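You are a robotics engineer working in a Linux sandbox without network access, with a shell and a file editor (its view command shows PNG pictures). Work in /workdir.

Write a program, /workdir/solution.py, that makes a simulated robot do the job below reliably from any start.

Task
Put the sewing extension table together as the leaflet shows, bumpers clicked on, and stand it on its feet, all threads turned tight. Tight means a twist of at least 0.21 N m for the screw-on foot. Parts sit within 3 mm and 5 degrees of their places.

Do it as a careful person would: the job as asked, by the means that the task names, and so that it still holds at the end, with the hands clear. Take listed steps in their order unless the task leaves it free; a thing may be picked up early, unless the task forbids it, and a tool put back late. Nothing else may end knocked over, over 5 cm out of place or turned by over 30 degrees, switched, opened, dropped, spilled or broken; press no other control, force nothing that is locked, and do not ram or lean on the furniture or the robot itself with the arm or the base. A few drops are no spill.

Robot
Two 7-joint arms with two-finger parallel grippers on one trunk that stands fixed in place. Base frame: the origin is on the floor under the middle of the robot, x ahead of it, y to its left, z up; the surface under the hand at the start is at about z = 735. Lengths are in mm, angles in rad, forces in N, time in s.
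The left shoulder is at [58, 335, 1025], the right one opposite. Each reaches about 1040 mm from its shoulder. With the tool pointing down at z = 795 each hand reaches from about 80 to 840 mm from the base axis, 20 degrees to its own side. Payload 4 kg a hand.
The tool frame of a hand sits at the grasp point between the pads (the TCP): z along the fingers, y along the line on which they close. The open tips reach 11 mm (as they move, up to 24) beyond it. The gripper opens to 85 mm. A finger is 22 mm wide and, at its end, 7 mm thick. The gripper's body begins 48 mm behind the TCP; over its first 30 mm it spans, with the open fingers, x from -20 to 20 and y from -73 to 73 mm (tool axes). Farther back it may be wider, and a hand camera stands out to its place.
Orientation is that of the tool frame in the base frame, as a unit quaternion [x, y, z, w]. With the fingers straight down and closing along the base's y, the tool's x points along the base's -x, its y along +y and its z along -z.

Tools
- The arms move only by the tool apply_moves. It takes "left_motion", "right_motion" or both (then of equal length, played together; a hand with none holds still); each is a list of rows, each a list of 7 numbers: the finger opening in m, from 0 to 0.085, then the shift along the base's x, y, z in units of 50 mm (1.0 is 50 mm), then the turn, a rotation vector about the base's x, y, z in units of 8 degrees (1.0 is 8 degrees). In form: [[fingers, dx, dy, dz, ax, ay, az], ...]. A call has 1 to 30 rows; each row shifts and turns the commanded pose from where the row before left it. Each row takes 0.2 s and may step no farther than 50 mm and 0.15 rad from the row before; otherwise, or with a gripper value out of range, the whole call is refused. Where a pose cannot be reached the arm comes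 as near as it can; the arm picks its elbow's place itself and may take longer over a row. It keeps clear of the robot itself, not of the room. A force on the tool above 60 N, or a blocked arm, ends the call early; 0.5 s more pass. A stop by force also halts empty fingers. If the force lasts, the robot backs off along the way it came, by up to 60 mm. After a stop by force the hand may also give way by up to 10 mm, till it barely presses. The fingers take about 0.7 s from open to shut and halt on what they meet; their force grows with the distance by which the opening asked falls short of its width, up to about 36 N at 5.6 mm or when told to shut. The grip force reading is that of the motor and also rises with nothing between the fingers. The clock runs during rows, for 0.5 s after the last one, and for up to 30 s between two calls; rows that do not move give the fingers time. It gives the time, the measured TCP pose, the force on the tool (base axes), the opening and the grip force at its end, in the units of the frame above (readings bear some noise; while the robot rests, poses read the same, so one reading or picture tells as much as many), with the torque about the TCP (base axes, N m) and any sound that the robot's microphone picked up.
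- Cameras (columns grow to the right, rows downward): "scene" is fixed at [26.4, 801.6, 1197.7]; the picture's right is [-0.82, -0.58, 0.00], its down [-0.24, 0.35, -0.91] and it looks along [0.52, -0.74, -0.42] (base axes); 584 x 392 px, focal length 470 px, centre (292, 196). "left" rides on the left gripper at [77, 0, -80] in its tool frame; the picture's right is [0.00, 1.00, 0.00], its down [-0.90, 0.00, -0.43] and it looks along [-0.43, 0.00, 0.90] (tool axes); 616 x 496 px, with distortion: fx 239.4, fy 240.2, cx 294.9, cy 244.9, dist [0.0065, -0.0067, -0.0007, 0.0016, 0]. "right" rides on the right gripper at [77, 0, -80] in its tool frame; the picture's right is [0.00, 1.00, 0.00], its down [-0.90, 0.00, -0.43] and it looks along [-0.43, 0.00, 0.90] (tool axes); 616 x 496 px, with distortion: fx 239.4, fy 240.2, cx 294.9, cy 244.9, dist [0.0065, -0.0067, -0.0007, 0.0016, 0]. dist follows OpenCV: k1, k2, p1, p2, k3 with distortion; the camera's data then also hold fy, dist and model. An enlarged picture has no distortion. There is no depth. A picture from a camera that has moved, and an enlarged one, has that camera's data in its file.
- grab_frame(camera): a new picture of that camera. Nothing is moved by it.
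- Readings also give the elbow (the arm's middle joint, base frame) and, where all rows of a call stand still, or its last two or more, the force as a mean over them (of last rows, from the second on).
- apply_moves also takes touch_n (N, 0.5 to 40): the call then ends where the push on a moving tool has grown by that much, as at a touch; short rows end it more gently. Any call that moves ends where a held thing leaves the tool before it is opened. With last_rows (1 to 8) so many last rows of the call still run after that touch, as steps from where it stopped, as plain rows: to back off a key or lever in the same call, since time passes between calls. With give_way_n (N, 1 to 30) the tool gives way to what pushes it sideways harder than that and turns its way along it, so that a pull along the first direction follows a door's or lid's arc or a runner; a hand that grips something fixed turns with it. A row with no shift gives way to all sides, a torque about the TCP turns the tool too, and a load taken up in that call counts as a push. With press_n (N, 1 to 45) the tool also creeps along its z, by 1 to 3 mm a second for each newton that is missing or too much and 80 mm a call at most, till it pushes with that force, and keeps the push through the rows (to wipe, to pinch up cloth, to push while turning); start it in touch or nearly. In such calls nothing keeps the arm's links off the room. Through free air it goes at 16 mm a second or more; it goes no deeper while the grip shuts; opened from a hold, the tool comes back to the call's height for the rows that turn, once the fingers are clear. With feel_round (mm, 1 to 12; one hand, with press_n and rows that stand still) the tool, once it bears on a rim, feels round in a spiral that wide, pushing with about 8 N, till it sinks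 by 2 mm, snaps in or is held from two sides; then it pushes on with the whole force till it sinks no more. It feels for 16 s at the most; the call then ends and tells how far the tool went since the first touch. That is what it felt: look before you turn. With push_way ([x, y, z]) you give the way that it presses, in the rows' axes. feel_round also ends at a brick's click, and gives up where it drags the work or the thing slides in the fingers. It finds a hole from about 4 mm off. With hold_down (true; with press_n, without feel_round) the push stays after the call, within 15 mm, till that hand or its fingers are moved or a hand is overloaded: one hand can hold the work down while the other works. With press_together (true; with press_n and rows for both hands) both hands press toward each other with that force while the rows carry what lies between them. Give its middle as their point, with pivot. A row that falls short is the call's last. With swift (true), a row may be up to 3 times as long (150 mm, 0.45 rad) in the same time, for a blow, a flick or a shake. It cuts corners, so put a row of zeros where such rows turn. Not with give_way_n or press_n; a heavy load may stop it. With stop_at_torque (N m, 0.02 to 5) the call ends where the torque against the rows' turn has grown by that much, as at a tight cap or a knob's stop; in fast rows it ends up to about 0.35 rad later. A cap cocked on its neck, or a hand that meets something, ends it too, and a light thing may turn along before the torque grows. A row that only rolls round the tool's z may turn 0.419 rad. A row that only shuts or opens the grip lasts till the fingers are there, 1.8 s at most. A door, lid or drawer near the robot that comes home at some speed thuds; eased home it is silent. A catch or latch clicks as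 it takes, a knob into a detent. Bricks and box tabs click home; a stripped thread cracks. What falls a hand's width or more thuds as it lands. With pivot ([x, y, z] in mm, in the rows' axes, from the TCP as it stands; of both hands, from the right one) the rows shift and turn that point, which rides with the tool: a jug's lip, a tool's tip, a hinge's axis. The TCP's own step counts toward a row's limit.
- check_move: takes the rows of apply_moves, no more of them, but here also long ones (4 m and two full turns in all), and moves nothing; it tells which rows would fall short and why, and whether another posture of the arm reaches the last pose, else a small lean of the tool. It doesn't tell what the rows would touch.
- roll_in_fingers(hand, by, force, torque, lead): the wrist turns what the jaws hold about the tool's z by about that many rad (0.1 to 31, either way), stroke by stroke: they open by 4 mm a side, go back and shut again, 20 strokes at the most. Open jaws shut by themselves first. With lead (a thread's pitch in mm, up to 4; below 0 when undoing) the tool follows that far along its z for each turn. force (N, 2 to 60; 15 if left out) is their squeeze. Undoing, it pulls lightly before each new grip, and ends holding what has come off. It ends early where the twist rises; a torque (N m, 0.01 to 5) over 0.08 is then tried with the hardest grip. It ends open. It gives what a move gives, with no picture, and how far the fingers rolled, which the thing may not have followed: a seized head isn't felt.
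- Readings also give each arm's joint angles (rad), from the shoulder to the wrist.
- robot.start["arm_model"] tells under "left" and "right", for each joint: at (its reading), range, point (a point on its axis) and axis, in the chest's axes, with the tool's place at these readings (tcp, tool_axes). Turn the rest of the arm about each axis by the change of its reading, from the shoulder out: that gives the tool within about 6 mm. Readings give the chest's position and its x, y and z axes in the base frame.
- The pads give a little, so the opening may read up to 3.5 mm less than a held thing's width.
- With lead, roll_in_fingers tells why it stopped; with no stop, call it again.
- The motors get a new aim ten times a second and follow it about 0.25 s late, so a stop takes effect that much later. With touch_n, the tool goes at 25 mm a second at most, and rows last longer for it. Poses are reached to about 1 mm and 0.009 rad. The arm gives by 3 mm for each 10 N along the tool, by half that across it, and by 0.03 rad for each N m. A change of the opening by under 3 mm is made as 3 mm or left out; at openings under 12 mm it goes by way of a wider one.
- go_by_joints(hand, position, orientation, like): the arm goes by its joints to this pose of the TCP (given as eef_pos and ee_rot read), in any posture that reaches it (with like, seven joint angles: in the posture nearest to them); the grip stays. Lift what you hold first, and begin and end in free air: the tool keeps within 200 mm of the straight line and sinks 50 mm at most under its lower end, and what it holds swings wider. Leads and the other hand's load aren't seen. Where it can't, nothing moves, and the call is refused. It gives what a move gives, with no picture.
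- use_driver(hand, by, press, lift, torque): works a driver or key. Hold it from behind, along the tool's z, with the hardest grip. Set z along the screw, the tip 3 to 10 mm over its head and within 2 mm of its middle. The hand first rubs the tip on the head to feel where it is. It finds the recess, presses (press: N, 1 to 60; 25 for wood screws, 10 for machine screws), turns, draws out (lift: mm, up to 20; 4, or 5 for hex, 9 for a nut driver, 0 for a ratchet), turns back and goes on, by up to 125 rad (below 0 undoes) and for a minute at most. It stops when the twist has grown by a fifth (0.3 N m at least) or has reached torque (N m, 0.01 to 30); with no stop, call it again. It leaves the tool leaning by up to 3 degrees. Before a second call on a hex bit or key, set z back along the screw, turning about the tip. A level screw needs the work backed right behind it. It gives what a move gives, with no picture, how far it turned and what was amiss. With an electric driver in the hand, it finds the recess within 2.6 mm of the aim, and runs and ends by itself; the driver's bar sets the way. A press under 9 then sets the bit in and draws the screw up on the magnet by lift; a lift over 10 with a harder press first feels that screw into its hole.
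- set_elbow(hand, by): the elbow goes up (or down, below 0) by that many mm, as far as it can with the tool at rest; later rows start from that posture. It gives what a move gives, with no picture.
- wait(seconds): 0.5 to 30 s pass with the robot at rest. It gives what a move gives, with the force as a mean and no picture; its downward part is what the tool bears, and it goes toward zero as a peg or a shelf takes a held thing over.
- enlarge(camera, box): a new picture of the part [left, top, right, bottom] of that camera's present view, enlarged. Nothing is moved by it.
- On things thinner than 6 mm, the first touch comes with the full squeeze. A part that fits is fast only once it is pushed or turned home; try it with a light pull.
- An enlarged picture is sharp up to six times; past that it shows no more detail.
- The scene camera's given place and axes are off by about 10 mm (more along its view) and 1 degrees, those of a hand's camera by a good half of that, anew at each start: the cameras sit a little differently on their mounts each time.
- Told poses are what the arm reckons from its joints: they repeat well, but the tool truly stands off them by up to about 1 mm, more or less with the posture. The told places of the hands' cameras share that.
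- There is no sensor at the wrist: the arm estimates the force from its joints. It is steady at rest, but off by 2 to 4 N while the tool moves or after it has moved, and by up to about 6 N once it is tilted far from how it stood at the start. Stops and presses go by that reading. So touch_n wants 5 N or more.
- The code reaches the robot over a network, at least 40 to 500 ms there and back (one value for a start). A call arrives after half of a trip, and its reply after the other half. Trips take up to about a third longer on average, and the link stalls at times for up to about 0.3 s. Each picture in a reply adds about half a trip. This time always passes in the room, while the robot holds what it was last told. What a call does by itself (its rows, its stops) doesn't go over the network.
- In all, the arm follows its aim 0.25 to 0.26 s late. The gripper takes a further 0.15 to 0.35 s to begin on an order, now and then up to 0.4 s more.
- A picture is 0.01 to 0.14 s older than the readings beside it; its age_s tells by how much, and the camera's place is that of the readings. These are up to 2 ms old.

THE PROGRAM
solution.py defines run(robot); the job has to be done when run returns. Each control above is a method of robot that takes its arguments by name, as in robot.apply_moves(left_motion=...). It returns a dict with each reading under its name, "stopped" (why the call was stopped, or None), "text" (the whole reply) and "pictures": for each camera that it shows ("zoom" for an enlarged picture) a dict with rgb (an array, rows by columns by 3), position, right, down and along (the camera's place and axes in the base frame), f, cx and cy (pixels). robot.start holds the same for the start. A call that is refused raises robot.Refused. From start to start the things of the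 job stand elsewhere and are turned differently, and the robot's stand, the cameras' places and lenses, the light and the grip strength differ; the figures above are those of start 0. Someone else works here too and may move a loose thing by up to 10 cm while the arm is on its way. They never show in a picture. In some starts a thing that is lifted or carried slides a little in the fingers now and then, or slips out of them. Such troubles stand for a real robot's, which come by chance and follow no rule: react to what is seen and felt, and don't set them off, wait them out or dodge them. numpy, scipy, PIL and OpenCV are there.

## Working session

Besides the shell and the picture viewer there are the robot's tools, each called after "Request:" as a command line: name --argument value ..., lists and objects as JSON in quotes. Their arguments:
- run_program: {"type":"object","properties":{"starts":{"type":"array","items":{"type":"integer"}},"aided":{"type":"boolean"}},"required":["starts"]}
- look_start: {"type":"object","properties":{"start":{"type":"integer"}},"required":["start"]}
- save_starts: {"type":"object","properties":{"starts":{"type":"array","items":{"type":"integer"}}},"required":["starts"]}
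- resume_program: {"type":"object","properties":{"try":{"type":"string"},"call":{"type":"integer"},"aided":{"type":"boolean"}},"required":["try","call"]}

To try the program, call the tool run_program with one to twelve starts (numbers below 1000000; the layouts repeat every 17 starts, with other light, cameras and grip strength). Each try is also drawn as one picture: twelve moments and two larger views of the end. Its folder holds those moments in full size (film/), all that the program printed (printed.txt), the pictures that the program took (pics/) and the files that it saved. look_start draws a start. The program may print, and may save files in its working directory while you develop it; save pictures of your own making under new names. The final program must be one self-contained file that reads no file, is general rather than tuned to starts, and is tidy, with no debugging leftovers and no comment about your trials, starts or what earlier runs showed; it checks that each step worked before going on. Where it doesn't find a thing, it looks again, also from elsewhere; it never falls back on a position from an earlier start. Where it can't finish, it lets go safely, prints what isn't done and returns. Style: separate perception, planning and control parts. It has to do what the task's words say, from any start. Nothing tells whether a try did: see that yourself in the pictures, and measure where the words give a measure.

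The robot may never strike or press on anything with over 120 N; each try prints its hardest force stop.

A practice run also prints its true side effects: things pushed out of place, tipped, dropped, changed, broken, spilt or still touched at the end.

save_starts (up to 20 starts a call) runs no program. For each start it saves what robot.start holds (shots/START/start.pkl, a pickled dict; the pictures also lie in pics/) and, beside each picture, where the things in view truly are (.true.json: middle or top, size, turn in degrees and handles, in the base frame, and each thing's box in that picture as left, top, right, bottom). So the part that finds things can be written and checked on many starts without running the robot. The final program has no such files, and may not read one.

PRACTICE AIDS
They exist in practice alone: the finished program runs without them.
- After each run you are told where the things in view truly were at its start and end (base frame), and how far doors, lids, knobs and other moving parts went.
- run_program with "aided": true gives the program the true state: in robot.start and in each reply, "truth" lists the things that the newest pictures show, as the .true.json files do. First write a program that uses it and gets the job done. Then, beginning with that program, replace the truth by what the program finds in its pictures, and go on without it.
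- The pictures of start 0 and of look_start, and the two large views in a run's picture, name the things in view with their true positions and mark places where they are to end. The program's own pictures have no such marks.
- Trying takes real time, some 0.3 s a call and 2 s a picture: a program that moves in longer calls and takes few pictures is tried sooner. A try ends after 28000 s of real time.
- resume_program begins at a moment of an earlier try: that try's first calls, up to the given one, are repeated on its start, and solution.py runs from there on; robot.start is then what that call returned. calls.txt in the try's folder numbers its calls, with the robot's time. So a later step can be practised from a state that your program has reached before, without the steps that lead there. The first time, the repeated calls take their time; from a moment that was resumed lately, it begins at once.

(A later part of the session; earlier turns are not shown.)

View /workdir/view/v.png

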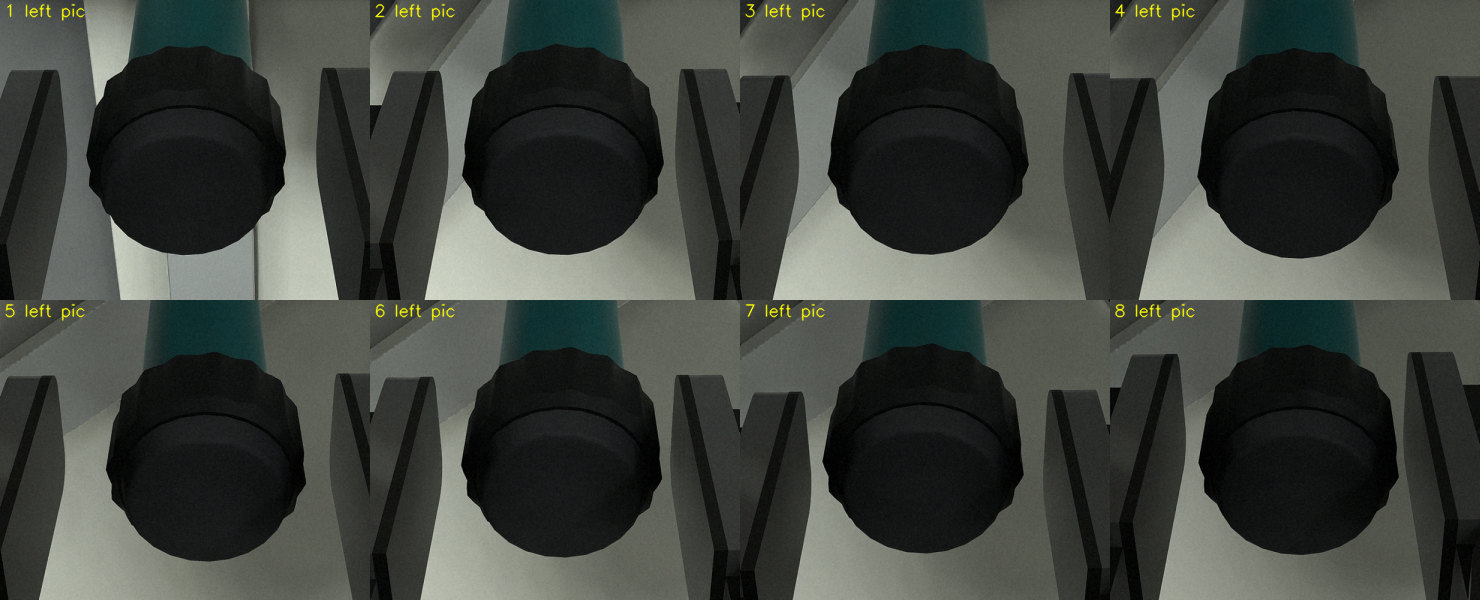

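```bash
cd /workdir; ls; ls dev dev/src; wc -l dev/src/*.py
```

```text
dev
pics
runs
shots
solution.py
start0
tools
view
dev:
__pycache__
base.py
build.py
collect.py
data.py
ed.py
fake.py
geom0.py
geom1.py
geom2.py
hand.py
hooks.py
kin0.py
lg.sh
lint.py
resume.json
room.py
runs.py
src
vis0.py
x1.py
x2.py
x3.py
x4.npy
xlib.py

dev/src:
00_head.py
10_geometry.py
12_robot_model.py
14_parts.py
20_views.py
22_fitting.py
24_searching.py
26_locating.py
30_routes.py
32_grips.py
34_transfers.py
35_lookouts.py
36_strokes.py
38_hauls.py
40_arms.py
42_looking.py
44_handling.py
46_screwing.py
48_turning.py
50_job.py
    21 dev/src/00_head.py
   185 dev/src/10_geometry.py
   115 dev/src/12_robot_model.py
   154 dev/src/14_parts.py
   113 dev/src/20_views.py
   225 dev/src/22_fitting.py
   167 dev/src/24_searching.py
   134 dev/src/26_locating.py
    90 dev/src/30_routes.py
   126 dev/src/32_grips.py
   170 dev/src/34_transfers.py
    46 dev/src/35_lookouts.py
    61 dev/src/36_strokes.py
   168 dev/src/38_hauls.py
   141 dev/src/40_arms.py
   150 dev/src/42_looking.py
   200 dev/src/44_handling.py
   104 dev/src/46_screwing.py
    56 dev/src/48_turning.py
    81 dev/src/50_job.py
  2507 total
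```

```bash
cd /workdir; cat dev/src/46_screwing.py; cat dev/src/36_strokes.py
```

```text
# ======================================================================================
# Control: screwing
# ======================================================================================

FREE_TURN = 26.0        # a foot turns at least this far before it bears on its leg
MOST_TURN = 60.0
STOP_TWIST, TIGHT_TWIST, LEAST_TWIST = 0.3, 0.38, 0.28


def roll(arm, angle, step=ROLL_STEP, **options):
    """Rolls the tool clockwise, following the thread. Gives how far it went and whether it was stopped."""
    count, start = int(np.ceil(abs(angle) / step)), arm.pose
    row = arm.row(-Z * PITCH * angle / count / (2 * np.pi), -Z * angle / count)
    done = 0.0
    for first in range(0, count, 18):
        rows = [row] * min(18, count - first)
        stopped = arm.play(rows, **options)
        done, start = done + turn_of(arm.pose.R @ start.R.T) @ -Z, arm.pose
        if stopped:
            return done, True
    return done, False


def twist(arm):
    """The twist that the resting tool puts on what it holds, as the arm estimates it."""
    arm.link.call("wait", seconds=0.5)
    return float(arm.reading("torque")[2])


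def start_thread(scene, arm, seat):
    """Turns the foot that rests on its stud until the thread holds it."""
    stroke = free_roll(Berths(scene, arm), arm.pose, ROLLING_OPENING)
    arm.shift(-1.5 * Z)
    before = arm.pose.p[2]
    seat.turned, _ = roll(arm, stroke, stop_at_torque=STOP_TWIST)
    note("start thread", seat.turned, arm.pose.p[2] - before, arm.reading("ft_force"))


def reach_foot(scene, arm, seat, facing, opening):
    """Brings the open fingers down round a foot."""
    arm.set_fingers(FOOT.width + 2 * SLACKS[0])
    go_above(scene, arm, over_foot(scene, seat, scene.top.R @ facing))
    sight_top(scene, arm)
    if descend(arm, over_foot(scene, seat, scene.top.R @ facing), gentle=0) > 2:
        raise Setback("the fingers met something on their way to a foot")
    tool = glance_at_top(scene, arm)
    arm.play(arm.rows(tool, over_foot(scene, seat, scene.top.R @ facing)))
    arm.set_fingers(opening)


def wind_up(arm, idle):
    """Turns a foot on in small steps while its twist is short of tight. Gives the twist at the end."""
    twists = [twist(arm) - idle]
    while twists[-1] < TIGHT_TWIST and len(twists) < 8:
        roll(arm, 0.05)
        twists.append(twist(arm) - idle)
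    note("wind up", np.array(twists), idle)
    return twists[-1]


def stroke_foot(arm, seat, stroke):
    """One stroke on a foot, and back. Gives whether the foot became tight."""
    arm.set_fingers(0)
    if abs(arm.opening - FOOT.width) > 3:
        raise Setback("the fingers missed the foot")
    idle, start = twist(arm), arm.pose
    turned, tight, end = 0.0, False, stroke - 0.4
    while turned < end - 0.1 and not tight:
        fast = min(FREE_TURN - seat.turned - turned, end - turned)
        angle, step = (fast, ROLL_STEP) if fast > 0.3 else (end - turned, 0.07)
        done, stopped = roll(arm, angle, step, stop_at_torque=STOP_TWIST)
        turned += done
        if stopped:
            before = arm.pose
            tight = wind_up(arm, idle) > LEAST_TWIST
            turned += turn_of(arm.pose.R @ before.R.T) @ -Z
    seat.turned += turned
    loaded = twist(arm)
    arm.set_fingers(ROLLING_OPENING)
    note("stroke", seat.turned, tight, loaded - idle, loaded - twist(arm), arm.pose.p - start.p, arm.reading("ft_force"))
    if not tight:
        roll(arm, -turned)
        arm.move(start)
    return tight


def screw_home(scene, arms, seat):
    plan = plan_screwing(scene, arms, seat)
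    if plan is None:
        raise GaveUp("the hands cannot both reach the top to screw a foot on")
    arm, holder = plan.arm, plan.arm.other
    for each in arms:
        park(scene, each)
    reach_foot(scene, holder, plan.held, plan.held_facing, CAGE_OPENING)
    reach_foot(scene, arm, seat, plan.facing, ROLLING_OPENING)
    while not seat.home:
        if seat.turned > MOST_TURN:
            raise GaveUp("a foot turns without getting tight")
        seat.home = stroke_foot(arm, seat, plan.stroke)
    for each in (holder, arm):
        each.set_fingers(FOOT.width + 2 * SLACKS[0])
        rise(scene, each)
    if not check_seat(scene, arm, seat):
        note("FOOT CHECK FAILED")
# ======================================================================================
# Planning: screwing
# ======================================================================================

PITCH = 1.25
ROLL_STEP = 0.15
ROLLING_OPENING = FOOT.width + 8
CAGE_OPENING = FOOT.width + 3
LEAST_HOLD_DISTANCE = 240.0


def free_roll(berths, tool, opening):
    """How far the tool can roll clockwise from a pose by its last joint."""
    arm, joints = berths.arm, berths.arm.chain.reach(tool)
    sense = np.sign(arm.chain.forward(joints)[2][6] @ tool.z)
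    most = arm.chain.high[6] - joints[6] if sense > 0 else joints[6] - arm.chain.low[6]
    for roll in np.arange(0, most, 2 * ROLL_STEP):
        points = tool.turned(roll * tool.z).put(hand_skin(opening))
        if (gap(berths.things, points) < 2
                or arm_gap(arm, joints + sense * roll * np.eye(7)[6], berths.other_joints) < 15):
            return max(roll - 2 * ROLL_STEP, 0.0)
    return most


def over_foot(scene, seat, facing):
    """The tool's pose round a foot on its stud, with the pads reaching past its underside."""
    return downward(scene.top.put(seat.pose.p) + Z * (tip_reach(FOOT.width) - FOOT.height / 2 - 1), facing)


@dataclass
class Screwing:
    """One hand turns a foot while the other keeps the top from turning along."""

    arm: "Arm"
    facing: np.ndarray      # where the turning hand's camera points at the start of a stroke, in the top's frame
    stroke: float
    held: Seat
    held_facing: np.ndarray


def plan_screwing(scene, arms, seat):
    """The best way to screw a foot home; None if there is none."""
    options = []
    for arm, held, sign in itertools.product(arms, scene.seats, (-1, 1)):
        away = held.pose.p - seat.pose.p
        if held.kind is not FOOT or length(away) < LEAST_HOLD_DISTANCE:
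            continue
        hold = over_foot(scene, held, sign * scene.top.R @ away)
        hold_berths = Berths(scene, arm.other)
        if hold_berths.cost(hold, FOOT.width + 2 * SLACKS[0]) == np.inf:
            continue
        berths = Berths(scene, arm, other_joints=arm.other.chain.reach(hold))
        for facing in circle(24):
            tool = over_foot(scene, seat, scene.top.R @ facing)
            if berths.cost(tool, ROLLING_OPENING) < np.inf:
                stroke = free_roll(berths, tool, ROLLING_OPENING)
                room = arm_gap(arm, arm.chain.reach(tool), berths.other_joints)
                cost = -stroke - min(room, 100) / 50 + (strain(arm, tool.p) + strain(arm.other, hold.p)) / 200
                options.append((cost, Screwing(arm, facing, stroke, held, sign * unit(away))))
    options = [option for option in options if option[1].stroke > 1.2]
    return min(options, key=lambda option: option[0])[1] if options else None
```

```bash
cd /workdir; cat dev/src/00_head.py dev/src/10_geometry.py dev/src/12_robot_model.py dev/src/14_parts.py
```

```text
"""Puts the sewing extension table together and stands it on its feet.

The file has five parts: models, perception, planning, control and the job itself.
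Lengths are in mm, angles in rad, forces in N and twists in N m.
"""
import functools
import itertools
from dataclasses import dataclass, field

import cv2
import numpy as np
from scipy import ndimage, optimize
from scipy.spatial.transform import Rotation


class Setback(Exception):
    """A step went wrong in a way that a fresh look and another try may mend."""


class GaveUp(Exception):
    """The job cannot be finished."""
# ======================================================================================
# Models: geometry
# ======================================================================================

X, Y, Z = np.eye(3)
DEG = np.pi / 180


def length(vectors):
    return np.sqrt(np.sum(np.square(vectors), axis=-1))


def unit(vectors):
    return vectors / np.maximum(length(vectors), 1e-12)[..., None]


def level(vector):
    """The horizontal part of a vector."""
    return vector * (X + Y)


def heading(angle):
    """Horizontal unit vectors at the given angles from x."""
    return np.stack([np.cos(angle), np.sin(angle), np.zeros_like(angle)], axis=-1)


def circle(count):
    return heading(np.arange(count) * 2 * np.pi / count)


def turn(vector):
    """The rotation matrix of a rotation vector."""
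    return cv2.Rodrigues(np.asarray(vector, float))[0]


def turn_of(matrix):
    """The rotation vector of a rotation matrix."""
    return Rotation.from_matrix(matrix).as_rotvec()


def angle_between(a, b):
    return np.arctan2(length(np.cross(a, b)), np.dot(a, b))


def swing(a, b):
    """The shortest rotation vector that takes direction a to direction b."""
    return unit(np.cross(a, b)) * angle_between(a, b)


def axes(z, x):
    """Right-handed axes with this z, and with an x as near to the given one as can be."""
    z = unit(z)
    y = unit(np.cross(z, x))
    return np.column_stack([np.cross(y, z), y, z])


class Pose:
    """A frame: origin p and axes R (as columns) in an outer frame."""

    def __init__(self, p=(0, 0, 0), R=np.eye(3)):
        self.p, self.R = np.array(p, float), np.array(R, float)
        self.x, self.y, self.z = self.R.T

    def __matmul__(self, other):
        return Pose(self.put(other.p), self.R @ other.R)

    def inverse(self):
        return Pose(-self.p @ self.R, self.R.T)

    def put(self, points):
        """Points of this frame, in the outer frame."""
        return np.asarray(points) @ self.R.T + self.p

    def take(self, points):
        """Points of the outer frame, in this frame."""
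        return (points - self.p) @ self.R

    def shifted(self, shift):
        return Pose(self.p + shift, self.R)

    def at_height(self, height):
        return self.shifted(Z * (height - self.p[2]))

    def turned(self, vector, about=None):
        """Turned by a rotation vector of the outer frame, about a point or the own origin."""
        about, matrix = self.p if about is None else about, turn(vector)
        return Pose(about + matrix @ (self.p - about), matrix @ self.R)


def spread(low, high, step):
    """Evenly spaced values from low to high, at most a step apart."""
    return np.linspace(low, high, int(np.ceil((high - low) / step)) + 1)


def crossing(start, ray, half):
    """The range of t in which start + t * ray lies between -half and half."""
    ray = np.where(abs(ray) < 1e-9, 1e-9, ray)
    a, b = (-half - start) / ray, (half - start) / ray
    return np.minimum(a, b), np.maximum(a, b)


class Solid:
    """A convex body that is centred on its pose and reaches `half` along each axis."""

    def __init__(self, pose, half):
        self.pose, self.half = pose, np.array(half, float)

    def moved(self, pose):
        return type(self)(pose @ self.pose, self.half)

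    def distance(self, points):
        """How far the points lie outside the body; below zero inside it."""
        excess = self.excess(self.pose.take(points))
        return length(np.maximum(excess, 0)) + np.minimum(excess.max(axis=-1), 0)

    def hides(self, eye, points, margin):
        """Which points the body, grown by a margin, hides from the eye."""
        start = self.pose.take(eye)
        enter, leave = self.passage(start, self.pose.take(points) - start, self.half + margin)
        return np.maximum(enter, 0) < np.minimum(leave, 1)

    def skin(self, step):
        """Points all over the surface."""
        grid = np.stack(np.meshgrid(*[spread(-h, h, step) for h in self.half]), axis=-1).reshape(-1, 3)
        return self.pose.put(self.wrap(grid[(abs(grid) > self.half - 1e-6).any(axis=1)]))


class Box(Solid):
    @staticmethod
    def spanning(x, y, z):
        ends = np.array([x, y, z], float)
        return Box(Pose(ends.mean(axis=1)), np.ptp(ends, axis=1) / 2)

    def excess(self, points):
        return abs(points) - self.half

    def passage(self, start, rays, half):
        enter, leave = crossing(start, rays, half)
        return enter.max(axis=-1), leave.min(axis=-1)

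    def wrap(self, points):
        return points


class Cylinder(Solid):
    @staticmethod
    def spanning(radius, z, x=0, y=0):
        return Cylinder(Pose((x, y, np.mean(z))), (radius, radius, np.ptp(z) / 2))

    def excess(self, points):
        return np.stack([length(points[..., :2]), abs(points[..., 2])], axis=-1) - self.half[1:]

    def passage(self, start, rays, half):
        pace = np.maximum(length(rays[..., :2]), 1e-9)
        nearest = -(rays[..., :2] @ start[:2]) / pace ** 2
        miss = length(start[:2] + nearest[..., None] * rays[..., :2])
        chord = np.sqrt(np.maximum(half[0] ** 2 - miss ** 2, 0)) / pace
        enter, leave = crossing(start[2], rays[..., 2], half[2])
        return np.maximum(enter, nearest - chord), np.minimum(leave, nearest + chord)

    def wrap(self, points):
        flat = level(points)
        return points - flat + unit(flat) * abs(flat).max(axis=1, keepdims=True)


def placed(solids, pose):
    return [solid.moved(pose) for solid in solids]


def hidden(solids, eye, points, margin):
    """Which points any of the solids hides from the eye."""
    result = np.zeros(points.shape[:-1], bool)
    for solid in solids:
        result |= solid.hides(eye, points, margin)
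    return result


def gap(solids, points, enough=30.0):
    """The least distance between solids and points, counted up to `enough`."""
    centre = (points.min(axis=0) + points.max(axis=0)) / 2
    radius = length(points - centre).max()
    for solid in solids:
        if solid.distance(centre) - radius < enough:
            enough = min(enough, solid.distance(points).min())
    return enough
# ======================================================================================
# Models: the robot
# ======================================================================================

FULLY_OPEN = 85.0
PAD_HALF_WIDTH = 11.0
ARM_RADIUS = 52.0
HAND_BODY = [
    Cylinder.spanning(39, (-170, -108)),
    Box.spanning((-57, -33), (-18, 18), (-126, -88)),
    Box.spanning((30, 101), (-16, 16), (-125, -89)),
    Box.spanning((-46, 80), (-46, 46), (-215, -150)),
]


def tip_reach(opening):
    """How far the finger tips reach beyond the TCP."""
    return float(np.interp(opening, (20, 30, 45, 60, 85), (24, 23.5, 21.8, 19, 11.1)))


def finger_solids(opening):
    """Tips, pads, knuckles and links of both fingers, in the tool frame."""
    tip, inner, solids = tip_reach(opening), opening / 2, []
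    for sign in (-1, 1):
        for half_width, y, z in ((PAD_HALF_WIDTH, (inner, inner + 7), (tip - 7, tip)),
                                 (PAD_HALF_WIDTH, (inner, inner + 13.5), (tip - 44, tip - 7)),
                                 (20, (inner, inner + 38), (tip - 62, tip - 40)),
                                 (20, (7, 64 + 0.15 * opening), (-110, tip - 62))):
            solids.append(Box.spanning((-half_width, half_width), sign * np.array(y), z))
    return solids


def hand_solids(opening):
    return finger_solids(opening) + HAND_BODY + [Box.spanning((-36, 36), (-40, 40), (-110, -70))]


@functools.lru_cache(maxsize=None)
def hand_patches(opening):
    """Points on each solid of the hand, densest where it comes nearest to things."""
    return [solid.skin(np.interp(solid.pose.p[2], (-150, -70, 0), (22, 12, 5.5)))
            for solid in hand_solids(opening)]


def hand_skin(opening):
    return np.vstack(hand_patches(round(opening)))


class Chain:
    """The kinematics of one arm. Postures keep the elbow above the line from shoulder to wrist."""

    MARGIN = np.array([0.1, 0.1, 0.1, 0.06, 0.1, 0.08, 0.12])
    LEAST_BEND = 0.3

    def __init__(self, start, side):
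        model = start["arm_model"][side]
        chest = Pose(start["chest position"], np.transpose(start["chest axes"]))
        self.rest = np.array(model["at"])
        self.low, self.high = np.transpose(model["range"]) + [self.MARGIN, -self.MARGIN]
        self.low[3] = self.LEAST_BEND
        self.points = chest.put(model["point"])
        self.axes = unit(np.array(model["axis"]) @ chest.R.T)
        self.tool = chest @ Pose(model["tcp"], axes(np.array(model["tool_axes"][2]), model["tool_axes"][0]))
        self.shoulder = np.array([*self.points[0, :2], self.points[1, 2]])
        self.cross = np.array([np.cross(np.eye(3), axis) for axis in self.axes])

    def forward(self, joints):
        """The tool's pose, and a point and the axis of each joint."""
        change = (joints - self.rest)[:, None, None]
        turns = np.eye(3) + np.sin(change) * self.cross + (1 - np.cos(change)) * (self.cross @ self.cross)
        matrix, shift, points, joint_axes = np.eye(3), np.zeros(3), np.empty((7, 3)), np.empty((7, 3))
        for i in range(7):
            points[i], joint_axes[i] = matrix @ self.points[i] + shift, matrix @ self.axes[i]
            matrix = matrix @ turns[i]
            shift = points[i] - matrix @ self.points[i]
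        return Pose(shift, matrix) @ self.tool, points, joint_axes

    def guess(self, pose):
        """A posture close to the one that reaches a pose, or None if it lies out of reach."""
        upper, fore = length(self.points[3] - self.points[1]), length(self.points[5] - self.points[3])
        wrist = pose.p - pose.z * length(self.tool.p - self.points[5]) - self.shoulder
        span = length(wrist)
        if not upper - fore < span < upper + fore:
            return None
        bend = np.arccos((span ** 2 - upper ** 2 - fore ** 2) / (2 * upper * fore))
        lean = angle_between(Z, wrist) - np.arcsin(fore * np.sin(bend) / span)
        joints = np.array([np.arctan2(wrist[1], wrist[0]) * np.sign(self.axes[0, 2]), lean, 0, bend, 0, 0, 0])
        tool, _, joint_axes = self.forward(joints)
        hinge = swing(tool.z, pose.z)
        along, across = hinge @ joint_axes[5], hinge @ np.cross(joint_axes[4], joint_axes[5])
        sense = -1 if along < -0.5 * abs(across) else 1
        joints[4:6] = np.arctan2(sense * across, sense * along), sense * length(hinge)
        tool, _, joint_axes = self.forward(joints)
        joints[6] = swing(tool.x, pose.x) @ joint_axes[6]
        return joints

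    def reach(self, pose, near=None):
        """The joint angles for a pose, within their ranges; None if there are none."""
        joints = self.guess(pose) if near is None else np.array(near)
        if joints is None:
            return None
        for _ in range(25):
            tool, points, joint_axes = self.forward(joints)
            error = np.r_[(pose.p - tool.p) / 300, cv2.Rodrigues(pose.R @ tool.R.T)[0].ravel()]
            if abs(error).max() < 2e-3:
                return joints if np.all((self.low < joints) & (joints < self.high)) else None
            slopes = np.vstack([np.cross(joint_axes, tool.p - points).T / 300, joint_axes.T]) * (1, 1, 0.2, 1, 1, 1, 1)
            step = slopes.T @ np.linalg.solve(slopes @ slopes.T + 2e-4 * np.eye(6), error) * (1, 1, 0.2, 1, 1, 1, 1)
            joints = joints + step * min(1, 0.5 / abs(step).max())
        return None

    def bones(self, joints):
        """Points along the middle of the arm, from its foot to the hand's flange."""
        tool, points, _ = self.forward(joints)
        corners = [self.shoulder - 250 * Z, self.shoulder, points[3], points[5], tool.put((0, 0, -190))]
        return np.vstack([np.linspace(a, b, 10) for a, b in zip(corners, corners[1:])])
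# ======================================================================================
# Models: the kit and the workplace
# ======================================================================================

@dataclass(eq=False)
class Kind:
    """A kind of part. Its frame lies at its middle, with z away from the top when it is fitted."""

    name: str
    solids: list
    tint: str           # the picture channel in which it stands out
    places: list        # where its underside sits, in the top's frame
    mouth: float        # how high above the top's face it meets its stud or pin
    drive: float        # how much of its way from there it may have to be pressed or screwed
    reversible: bool    # whether it fits either way up

    def __post_init__(self):
        self.skin = np.vstack([solid.skin(4) for solid in self.solids])
        _, self.width, self.height = np.ptp(self.skin, axis=0)


PLATE = 5.5
STUD_HEIGHT, PIN_HEIGHT = 62.0, 10.5
STUDS = [(x, y) for x in (-125, 125) for y in (-85, 85)]
PINS = [(38, -28), (38, 28)]
BRACE_HOLES, BRACE_HOLE_RADIUS = (-125, 125), 5.0
TOP_SOLIDS = [Box.spanning((-150, 50), (-110, 110), (-PLATE, 0)),
              Box.spanning((50, 150), (45, 110), (-PLATE, 0)),
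              Box.spanning((50, 150), (-110, -45), (-PLATE, 0))]
TOP_POSTS = ([Cylinder.spanning(4, (0, STUD_HEIGHT), x, y) for x, y in STUDS]
             + [Cylinder.spanning(3.5, (0, PIN_HEIGHT), x, y) for x, y in PINS])

BUMPER = Kind("bumper", [Cylinder.spanning(9, (-8, 8))], "red",
              [(x, y, 0) for x, y in PINS], PIN_HEIGHT, 4.0, False)
BRACE = Kind("brace", [Box.spanning((-140, 140), (-11, 11), (-4, 4))], "light",
             [(0, -85, 0), (0, 85, 0)], STUD_HEIGHT, 0.0, True)
LEG = Kind("leg", [Cylinder.spanning(11, (-23, 23))], "teal",
           [(x, y, 8) for x, y in STUDS], STUD_HEIGHT, 0.0, True)
FOOT = Kind("foot", [Cylinder.spanning(14.3, (-9, 4)), Cylinder.spanning(12, (4, 9))], "dark",
            [(x, y, 54) for x, y in STUDS], STUD_HEIGHT, 6.0, False)
KINDS = (BUMPER, BRACE, LEG, FOOT)
TABLE_HEIGHT = PLATE + 54 + FOOT.height
TABLE_CORNERS = np.array(list(itertools.product((-150, 150), (-110, 110), (-PLATE, TABLE_HEIGHT - PLATE))))

# The board's frame lies on the middle of its face, with x away from the robot.
BENCH_HEIGHT = 735.0
BOARD_HALF, BOARD_THICKNESS = np.array([170.0, 400.0]), 9.0
BOARD = Box.spanning((-170, 170), (-400, 400), (-BOARD_THICKNESS, 0))
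BENCH = Box.spanning((-260, 900), (-900, 900), (-100, -BOARD_THICKNESS))
WORK_AREA = np.array([260.0, 560.0])
# The hands stay clear of what may stand past the bench's ends and behind it.
WALL = Box.spanning((-900, 900), (-1200, -610), (-100, 1000))
SURROUNDINGS = [WALL, Box.spanning((-260, 900), (600, 1200), (-100, 70)),
                Box.spanning((410, 900), (-900, 900), (-100, 1000))]
# The leaflet leans back. Its frame lies on the middle of its lower edge, with z up its face.
LEAFLET_WIDTH, LEAFLET_HEIGHT, LEAFLET_LEAN = 420.0, 297.0, 26.6 * DEG


def is_on_its_face(top):
    return top.z[2] > 0.9


def is_on_its_feet(top):
    return top.z[2] < -np.cos(4 * DEG)


@dataclass(eq=False)
class Part:
    kind: Kind
    pose: Pose

    def solids(self):
        return placed(self.kind.solids, self.pose)


@dataclass(eq=False)
class Seat:
    """The place of one part on the top."""

    kind: Kind
    pose: Pose
    filled: bool = False
    turned: float = 0.0     # how far a foot has been screwed on
    home: bool = False      # whether a bumper has clicked, or a foot is tight

    @property
    def approach(self):
        """How high above its seat the part meets its stud or pin."""
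        return self.kind.mouth - self.pose.p[2] + self.kind.height / 2


@dataclass
class Scene:
    """What is known of the workplace."""

    board: Pose = None
    top: Pose = None
    leaflet: Box = None
    loose: list = field(default_factory=list)
    held: list = field(default_factory=list)        # the kinds of the parts that are in a hand
    blanks: list = field(default_factory=list)      # where a closer look found no part
    surveys: int = 0
    seats: list = field(default_factory=lambda: [Seat(kind, Pose(place + Z * kind.height / 2))
                                                 for kind in KINDS for place in kind.places])

    def open_seats(self, kind):
        return [seat for seat in self.seats if seat.kind is kind and not seat.filled]

    def is_assembled(self):
        return all(seat.filled for seat in self.seats)

    def clear_height(self):
        """The height above which nothing of the kit stands in the way."""
        return self.top.put(TABLE_CORNERS)[:, 2].max() + 27

    def missing(self, kind):
        """How many parts of a kind are not accounted for."""
        return len(self.open_seats(kind)) - self.held.count(kind) - sum(part.kind is kind for part in self.loose)

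    def relevel(self, rise):
        """Lifts everything, so that heights agree with what the working arm has just measured."""
        self.board, self.top = self.board.shifted(rise * Z), self.top.shifted(rise * Z)
        for part in self.loose:
            part.pose = part.pose.shifted(rise * Z)

    def fitted(self):
        """The parts that are on the top, in the top's frame."""
        return [Part(seat.kind, seat.pose) for seat in self.seats if seat.filled]

    def upper_solids(self):
        """All that stands on the top's face, in the top's frame."""
        return TOP_POSTS + [solid for part in self.fitted() for solid in part.solids()]

    def ground(self):
        return placed([BOARD, BENCH], self.board)

    def surfaces(self):
        """What a loose part may rest on."""
        return self.ground() + placed(TOP_SOLIDS, self.top)

    def things(self, but=None):
        """Whatever stands on those surfaces, but for one loose part."""
        loose = [solid for part in self.loose if part is not but for solid in part.solids()]
        return placed(self.upper_solids(), self.top) + loose

    def keep_off(self):
        """What has no part in the job."""
        return placed(SURROUNDINGS, self.board) + [self.leaflet]

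    def floor_at(self, point):
        """The height of the surface under a point."""
        tops = [(solid.pose.p[2] + solid.half[2], solid) for solid in self.surfaces()]
        return max((height for height, solid in tops if solid.distance(level(point) + height * Z) < 0.5),
                   default=self.board.p[2] - BOARD_THICKNESS)
```

```bash
cd /workdir; cat dev/src/40_arms.py dev/src/42_looking.py
```

```text
# ======================================================================================
# Control: the arms
# ======================================================================================

SHIFT_UNIT, TURN_UNIT, MOST_ROWS = 50.0, 8 * DEG, 30
TOUCH = 8.0


class Link:
    """The robot's calls, its newest readings and what it has heard."""

    def __init__(self, robot):
        self.robot, self.readings, self.sounds = robot, robot.start, []

    def call(self, name, **arguments):
        reply = getattr(self.robot, name)(**arguments)
        if "left_eef_pos" in reply:
            self.readings = reply
        self.sounds += [line for line in reply["text"].splitlines() if line.startswith("heard")]
        return reply


class Arm:
    """One arm with its hand and camera."""

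    def __init__(self, link, side):
        self.link, self.side, self.other = link, side, None
        self.chain = Chain(link.readings, side)
        self.camera = Camera(link.readings["pictures"][side], self.pose)
        self.asked_opening = min(self.opening, FULLY_OPEN)
        self.load = None    # the transfer under way

    def reading(self, name):
        return np.array(self.link.readings[f"{self.side}_{name}"], float)

    @property
    def pose(self):
        return Pose(self.reading("eef_pos"), Rotation.from_quat(self.reading("ee_rot")).as_matrix())

    @property
    def joints(self):
        return self.reading("joint angles")

    @property
    def opening(self):
        return float(self.reading("opening"))

    def skin(self):
        """Points on the hand and its load, in the tool frame."""
        points = hand_skin(self.opening)
        return points if self.load is None else np.vstack([points, self.load.grip.part.put(self.load.part.kind.skin)])

    def row(self, shift=np.zeros(3), vector=np.zeros(3)):
        return [self.asked_opening / 1000, *map(float, shift / SHIFT_UNIT), *map(float, vector / TURN_UNIT)]

    def rows(self, start, end, pace=40.0, turn_pace=0.1):
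        shift, vector = end.p - start.p, turn_of(end.R @ start.R.T)
        count = int(max(length(shift) / pace, length(vector) / turn_pace)) + 1
        return [self.row(shift / count, vector / count)] * count

    def play(self, rows, **options):
        """Runs rows of motion. Gives the reason if they were stopped."""
        for first in range(0, len(rows), MOST_ROWS):
            motion = {f"{self.side}_motion": rows[first:first + MOST_ROWS]}
            stopped = self.link.call("apply_moves", **motion, **options)["stopped"]
            if stopped:
                return stopped
        return None

    def move(self, pose, pace=40.0, **options):
        """Goes straight to a pose."""
        return self.play(self.rows(self.pose, pose, pace), **options)

    def shift(self, shift, pace=40.0, **options):
        return self.move(self.pose.shifted(shift), pace, **options)

    def set_fingers(self, opening):
        opening = float(np.clip(opening, 0, FULLY_OPEN))
        if opening != self.asked_opening:
            self.asked_opening = opening
            self.play([self.row()])

    def swing_to(self, joints, pose=None):
        """Goes by the joints to a posture, or else straight to its pose. Gives the reason if it was stopped."""
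        pose = pose or self.chain.forward(joints)[0]
        try:
            return self.link.call("go_by_joints", hand=self.side, position=pose.p.tolist(), like=joints.tolist(),
                                  orientation=Rotation.from_matrix(pose.R).as_quat().tolist())["stopped"]
        except self.link.robot.Refused as refusal:
            note("REFUSED", self.joints, joints, str(refusal))
            if abs(joints - self.joints).max() < 0.3:
                return self.move(pose)
            return self.swing_to((self.joints + joints) / 2) or self.swing_to(joints, pose)

    def look(self, point=None, radius=None):
        """A picture: the whole view, or an enlargement of a ball about a point."""
        if point is None:
            picture = self.link.call("grab_frame", camera=self.side)["pictures"][self.side]
            self.camera.note(picture, self.pose)
        else:
            lens, seen = self.camera.lens, self.camera.pose(self.pose).take(point)
            ring = lens.project(seen + radius * circle(8) @ axes(seen, X).T)
            half = np.clip(np.ptp(ring, axis=0) / 2, lens.size / 12, lens.size / 2)
            centre = np.clip(ring.mean(axis=0), half, lens.size - half)
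            box = [*map(float, centre - half), *map(float, centre + half)]
            picture = self.link.call("enlarge", camera=self.side, box=box)["pictures"]["zoom"]
        return View(picture, self.camera, self.opening, (self.other.pose, self.other.opening))


def make_arms(robot):
    link = Link(robot)
    left, right = Arm(link, "left"), Arm(link, "right")
    left.other, right.other = right, left
    return left, right


def rise(scene, arm):
    above = carry_pose(scene, arm.pose, arm.skin())
    if above.p[2] > arm.pose.p[2] + 15:
        arm.move(above, pace=25)


def travel(scene, arm, pose):
    """Takes the tool through free air to a pose at or above carrying height."""
    goal = arm.chain.reach(pose)
    if goal is None:
        raise Setback(f"the {arm.side} hand cannot reach there")
    route = Router(scene, arm).route(arm.joints, goal)
    if route is None:
        raise Setback(f"no free way for the {arm.side} hand")
    for joints in route:
        stopped = arm.swing_to(joints, pose if joints is goal else None)
        if stopped:
            raise Setback(f"the {arm.side} hand was stopped on its way: {stopped}")


def park(scene, arm):
    pose = park_pose(scene, arm)
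    if length(arm.pose.p - pose.p) > 20:
        rise(scene, arm)
        travel(scene, arm, pose)
# ======================================================================================
# Control: looking
# ======================================================================================

USUAL_MIDDLE = np.array([455.0, 75.0, LOOKOUT_HEIGHT])


def tour(scene, arm, poses):
    """Pictures from those of the poses that the arm can get to. It ends parked."""
    views = []
    for pose in poses:
        try:
            travel(scene, arm, pose)
        except Setback:
            continue
        views.append(arm.look())
    park(scene, arm)
    return views


def survey(scene, arms, middle):
    """Pictures of the whole work area."""
    for arm in arms:
        park(scene, arm)
    return [view for arm in arms for view in tour(scene, arm, survey_poses(arm, middle))]


def measure_workplace(scene, arms, middle):
    """Finds the board, the top, the leaflet and the parts, and calibrates both hand cameras on the top."""
    views = survey(scene, arms, middle)
    board, top = find_board(views), find_top(views, BENCH_HEIGHT + BOARD_THICKNESS + PLATE)
    if min(board.match, top.match) < 0.05 or np.any(abs(board.pose.take(top.pose.p)[:2]) > WORK_AREA):
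        raise Setback("the board and the top were not found")
    scene.board, scene.top = board.pose, top.pose
    scene.leaflet = leaflet_room(leaflet_pose(scene.board, 205, 0))
    tops, near_views = [], []
    for arm in arms:
        near = tour(scene, arm, calibration_poses(scene, arm))
        fit = calibrate(arm.camera, scene.top, near + [view for view in views if view.camera is arm.camera])
        if fit.match < 0.7:
            arm.camera.error = Pose()
            raise Setback(f"the {arm.side} camera could not be calibrated")
        tops.append(fit.pose)
        near_views += near
    for view in views + near_views:
        view.channels.clear()
    scene.top = Pose(np.mean([top.p for top in tops], axis=0), axes(Z, tops[-1].x))
    board = fit_shape(BOARD_SHAPE, scene.board.at_height(scene.top.p[2] - PLATE), views, (14, 8, 4, 3), ON_A_FLOOR)
    note("board", board)
    if board.match < 0.25:
        raise Setback("the board was not found")
    scene.board = board.pose
    scene.leaflet = find_leaflet(scene.board, views + near_views) or scene.leaflet
    list_loose_parts(scene, views)


def find_workplace(scene, arms):
    for shift in ((0, 0, 0), (50, 90, 30), (-40, -90, 30), (0, 0, 60)):
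        try:
            return measure_workplace(scene, arms, USUAL_MIDDLE + shift)
        except Setback as setback:
            print(f"Looking again: {setback}.")
    raise GaveUp("the workplace was not made out")


def look_round(scene, arms):
    """Finds the top and the loose parts anew, from places that differ a little each time."""
    scene.surveys += 1
    height = max(LOOKOUT_HEIGHT, scene.clear_height() + 70)
    middle = scene.board.at_height(height).p + 25 * heading(2.4 * scene.surveys) - 15 * X
    views = survey(scene, arms, middle)
    if not track_top(scene, views):
        raise Setback("the top was not found")
    list_loose_parts(scene, views)
    for seat in scene.seats:
        if not seat.filled and scene.missing(seat.kind):
            seat.filled = is_seated(scene, seat, views)


def track_top(scene, views, screens=(), leeway=5.0):
    """Brings the top's pose up to date. Given several views, it searches for a top that is not where it was."""
    screens = list(screens) + [solid for part in scene.loose for solid in part.solids()]
    top = locate_top(scene, scene.top, views, screens, leeway)
    if top is None and len(views) > 1:
        top = search_top(scene, views, screens)
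    if top is not None:
        if is_on_its_face(top):
            scene.relevel(top.p[2] - PLATE - scene.board.p[2])
        scene.top = top
    return top is not None


def load_solids(arm, view):
    return placed(arm.load.part.kind.solids, view.tool @ arm.load.grip.part) if arm.load else []


def sight_top(scene, arm):
    """Measures the top from where the hand is and, if too little of it shows, also from farther up."""
    views, last, here = [arm.look()], scene.top, arm.pose
    if not track_top(scene, views, load_solids(arm, views[0])):
        arm.move(here.shifted(90 * Z))
        views.append(arm.look())
        arm.move(here)
        if not track_top(scene, views, load_solids(arm, views[0]) + load_solids(arm, views[1])):
            raise Setback("the top is not in sight")
    if length(scene.top.put(TOP_SHAPE.points) - last.put(TOP_SHAPE.points)).max() > 15:
        raise Setback("the top has moved")
    return views[0]


def glance_at_top(scene, arm):
    """Refines the top's pose from close by, as far as its edges show. Gives the tool's pose at that moment."""
    view = arm.look()
    track_top(scene, [view], load_solids(arm, view), leeway=0.5)
    return view.tool


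def inspect(scene, transfer):
    """Measures a loose part from close by, with the hand that is to take it."""
    arm, part = transfer.arm, transfer.part
    poses, views = plan_lookouts(scene, transfer), []
    if poses is None:
        raise Setback(f"the {part.kind.name} cannot be looked at")
    travel(scene, arm, poses[0])
    for pose in poses:
        if pose is not poses[0] and arm.move(pose):
            raise Setback(f"the {arm.side} hand was stopped on its way")
        views.append(arm.look() if part.kind is BRACE else arm.look(part.pose.p, 45))
    pose = examine(scene, part, views)
    if pose is None:
        scene.blanks.append(part.pose.p)
        scene.loose.remove(part)
        raise Setback(f"the {part.kind.name} is not where it was")
    sunk = gap(scene.surfaces(), pose.put(part.kind.skin))
    if abs(sunk) < 3:
        scene.relevel(sunk)
    part.pose = pose


def check_seat(scene, arm, seat):
    """Whether a part shows on its seat, from where the hand is or from beside that."""
    views = []
    for shift in (0, 50):
        if shift:
            arm.shift(shift * unit(level(scene.top.p - scene.top.put(seat.pose.p))))
        view = sight_top(scene, arm)
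        views.append(view if seat.kind is BRACE else arm.look(scene.top.put(seat.pose.p), 40))
        if is_seated(scene, seat, views):
            return True
    return False
```

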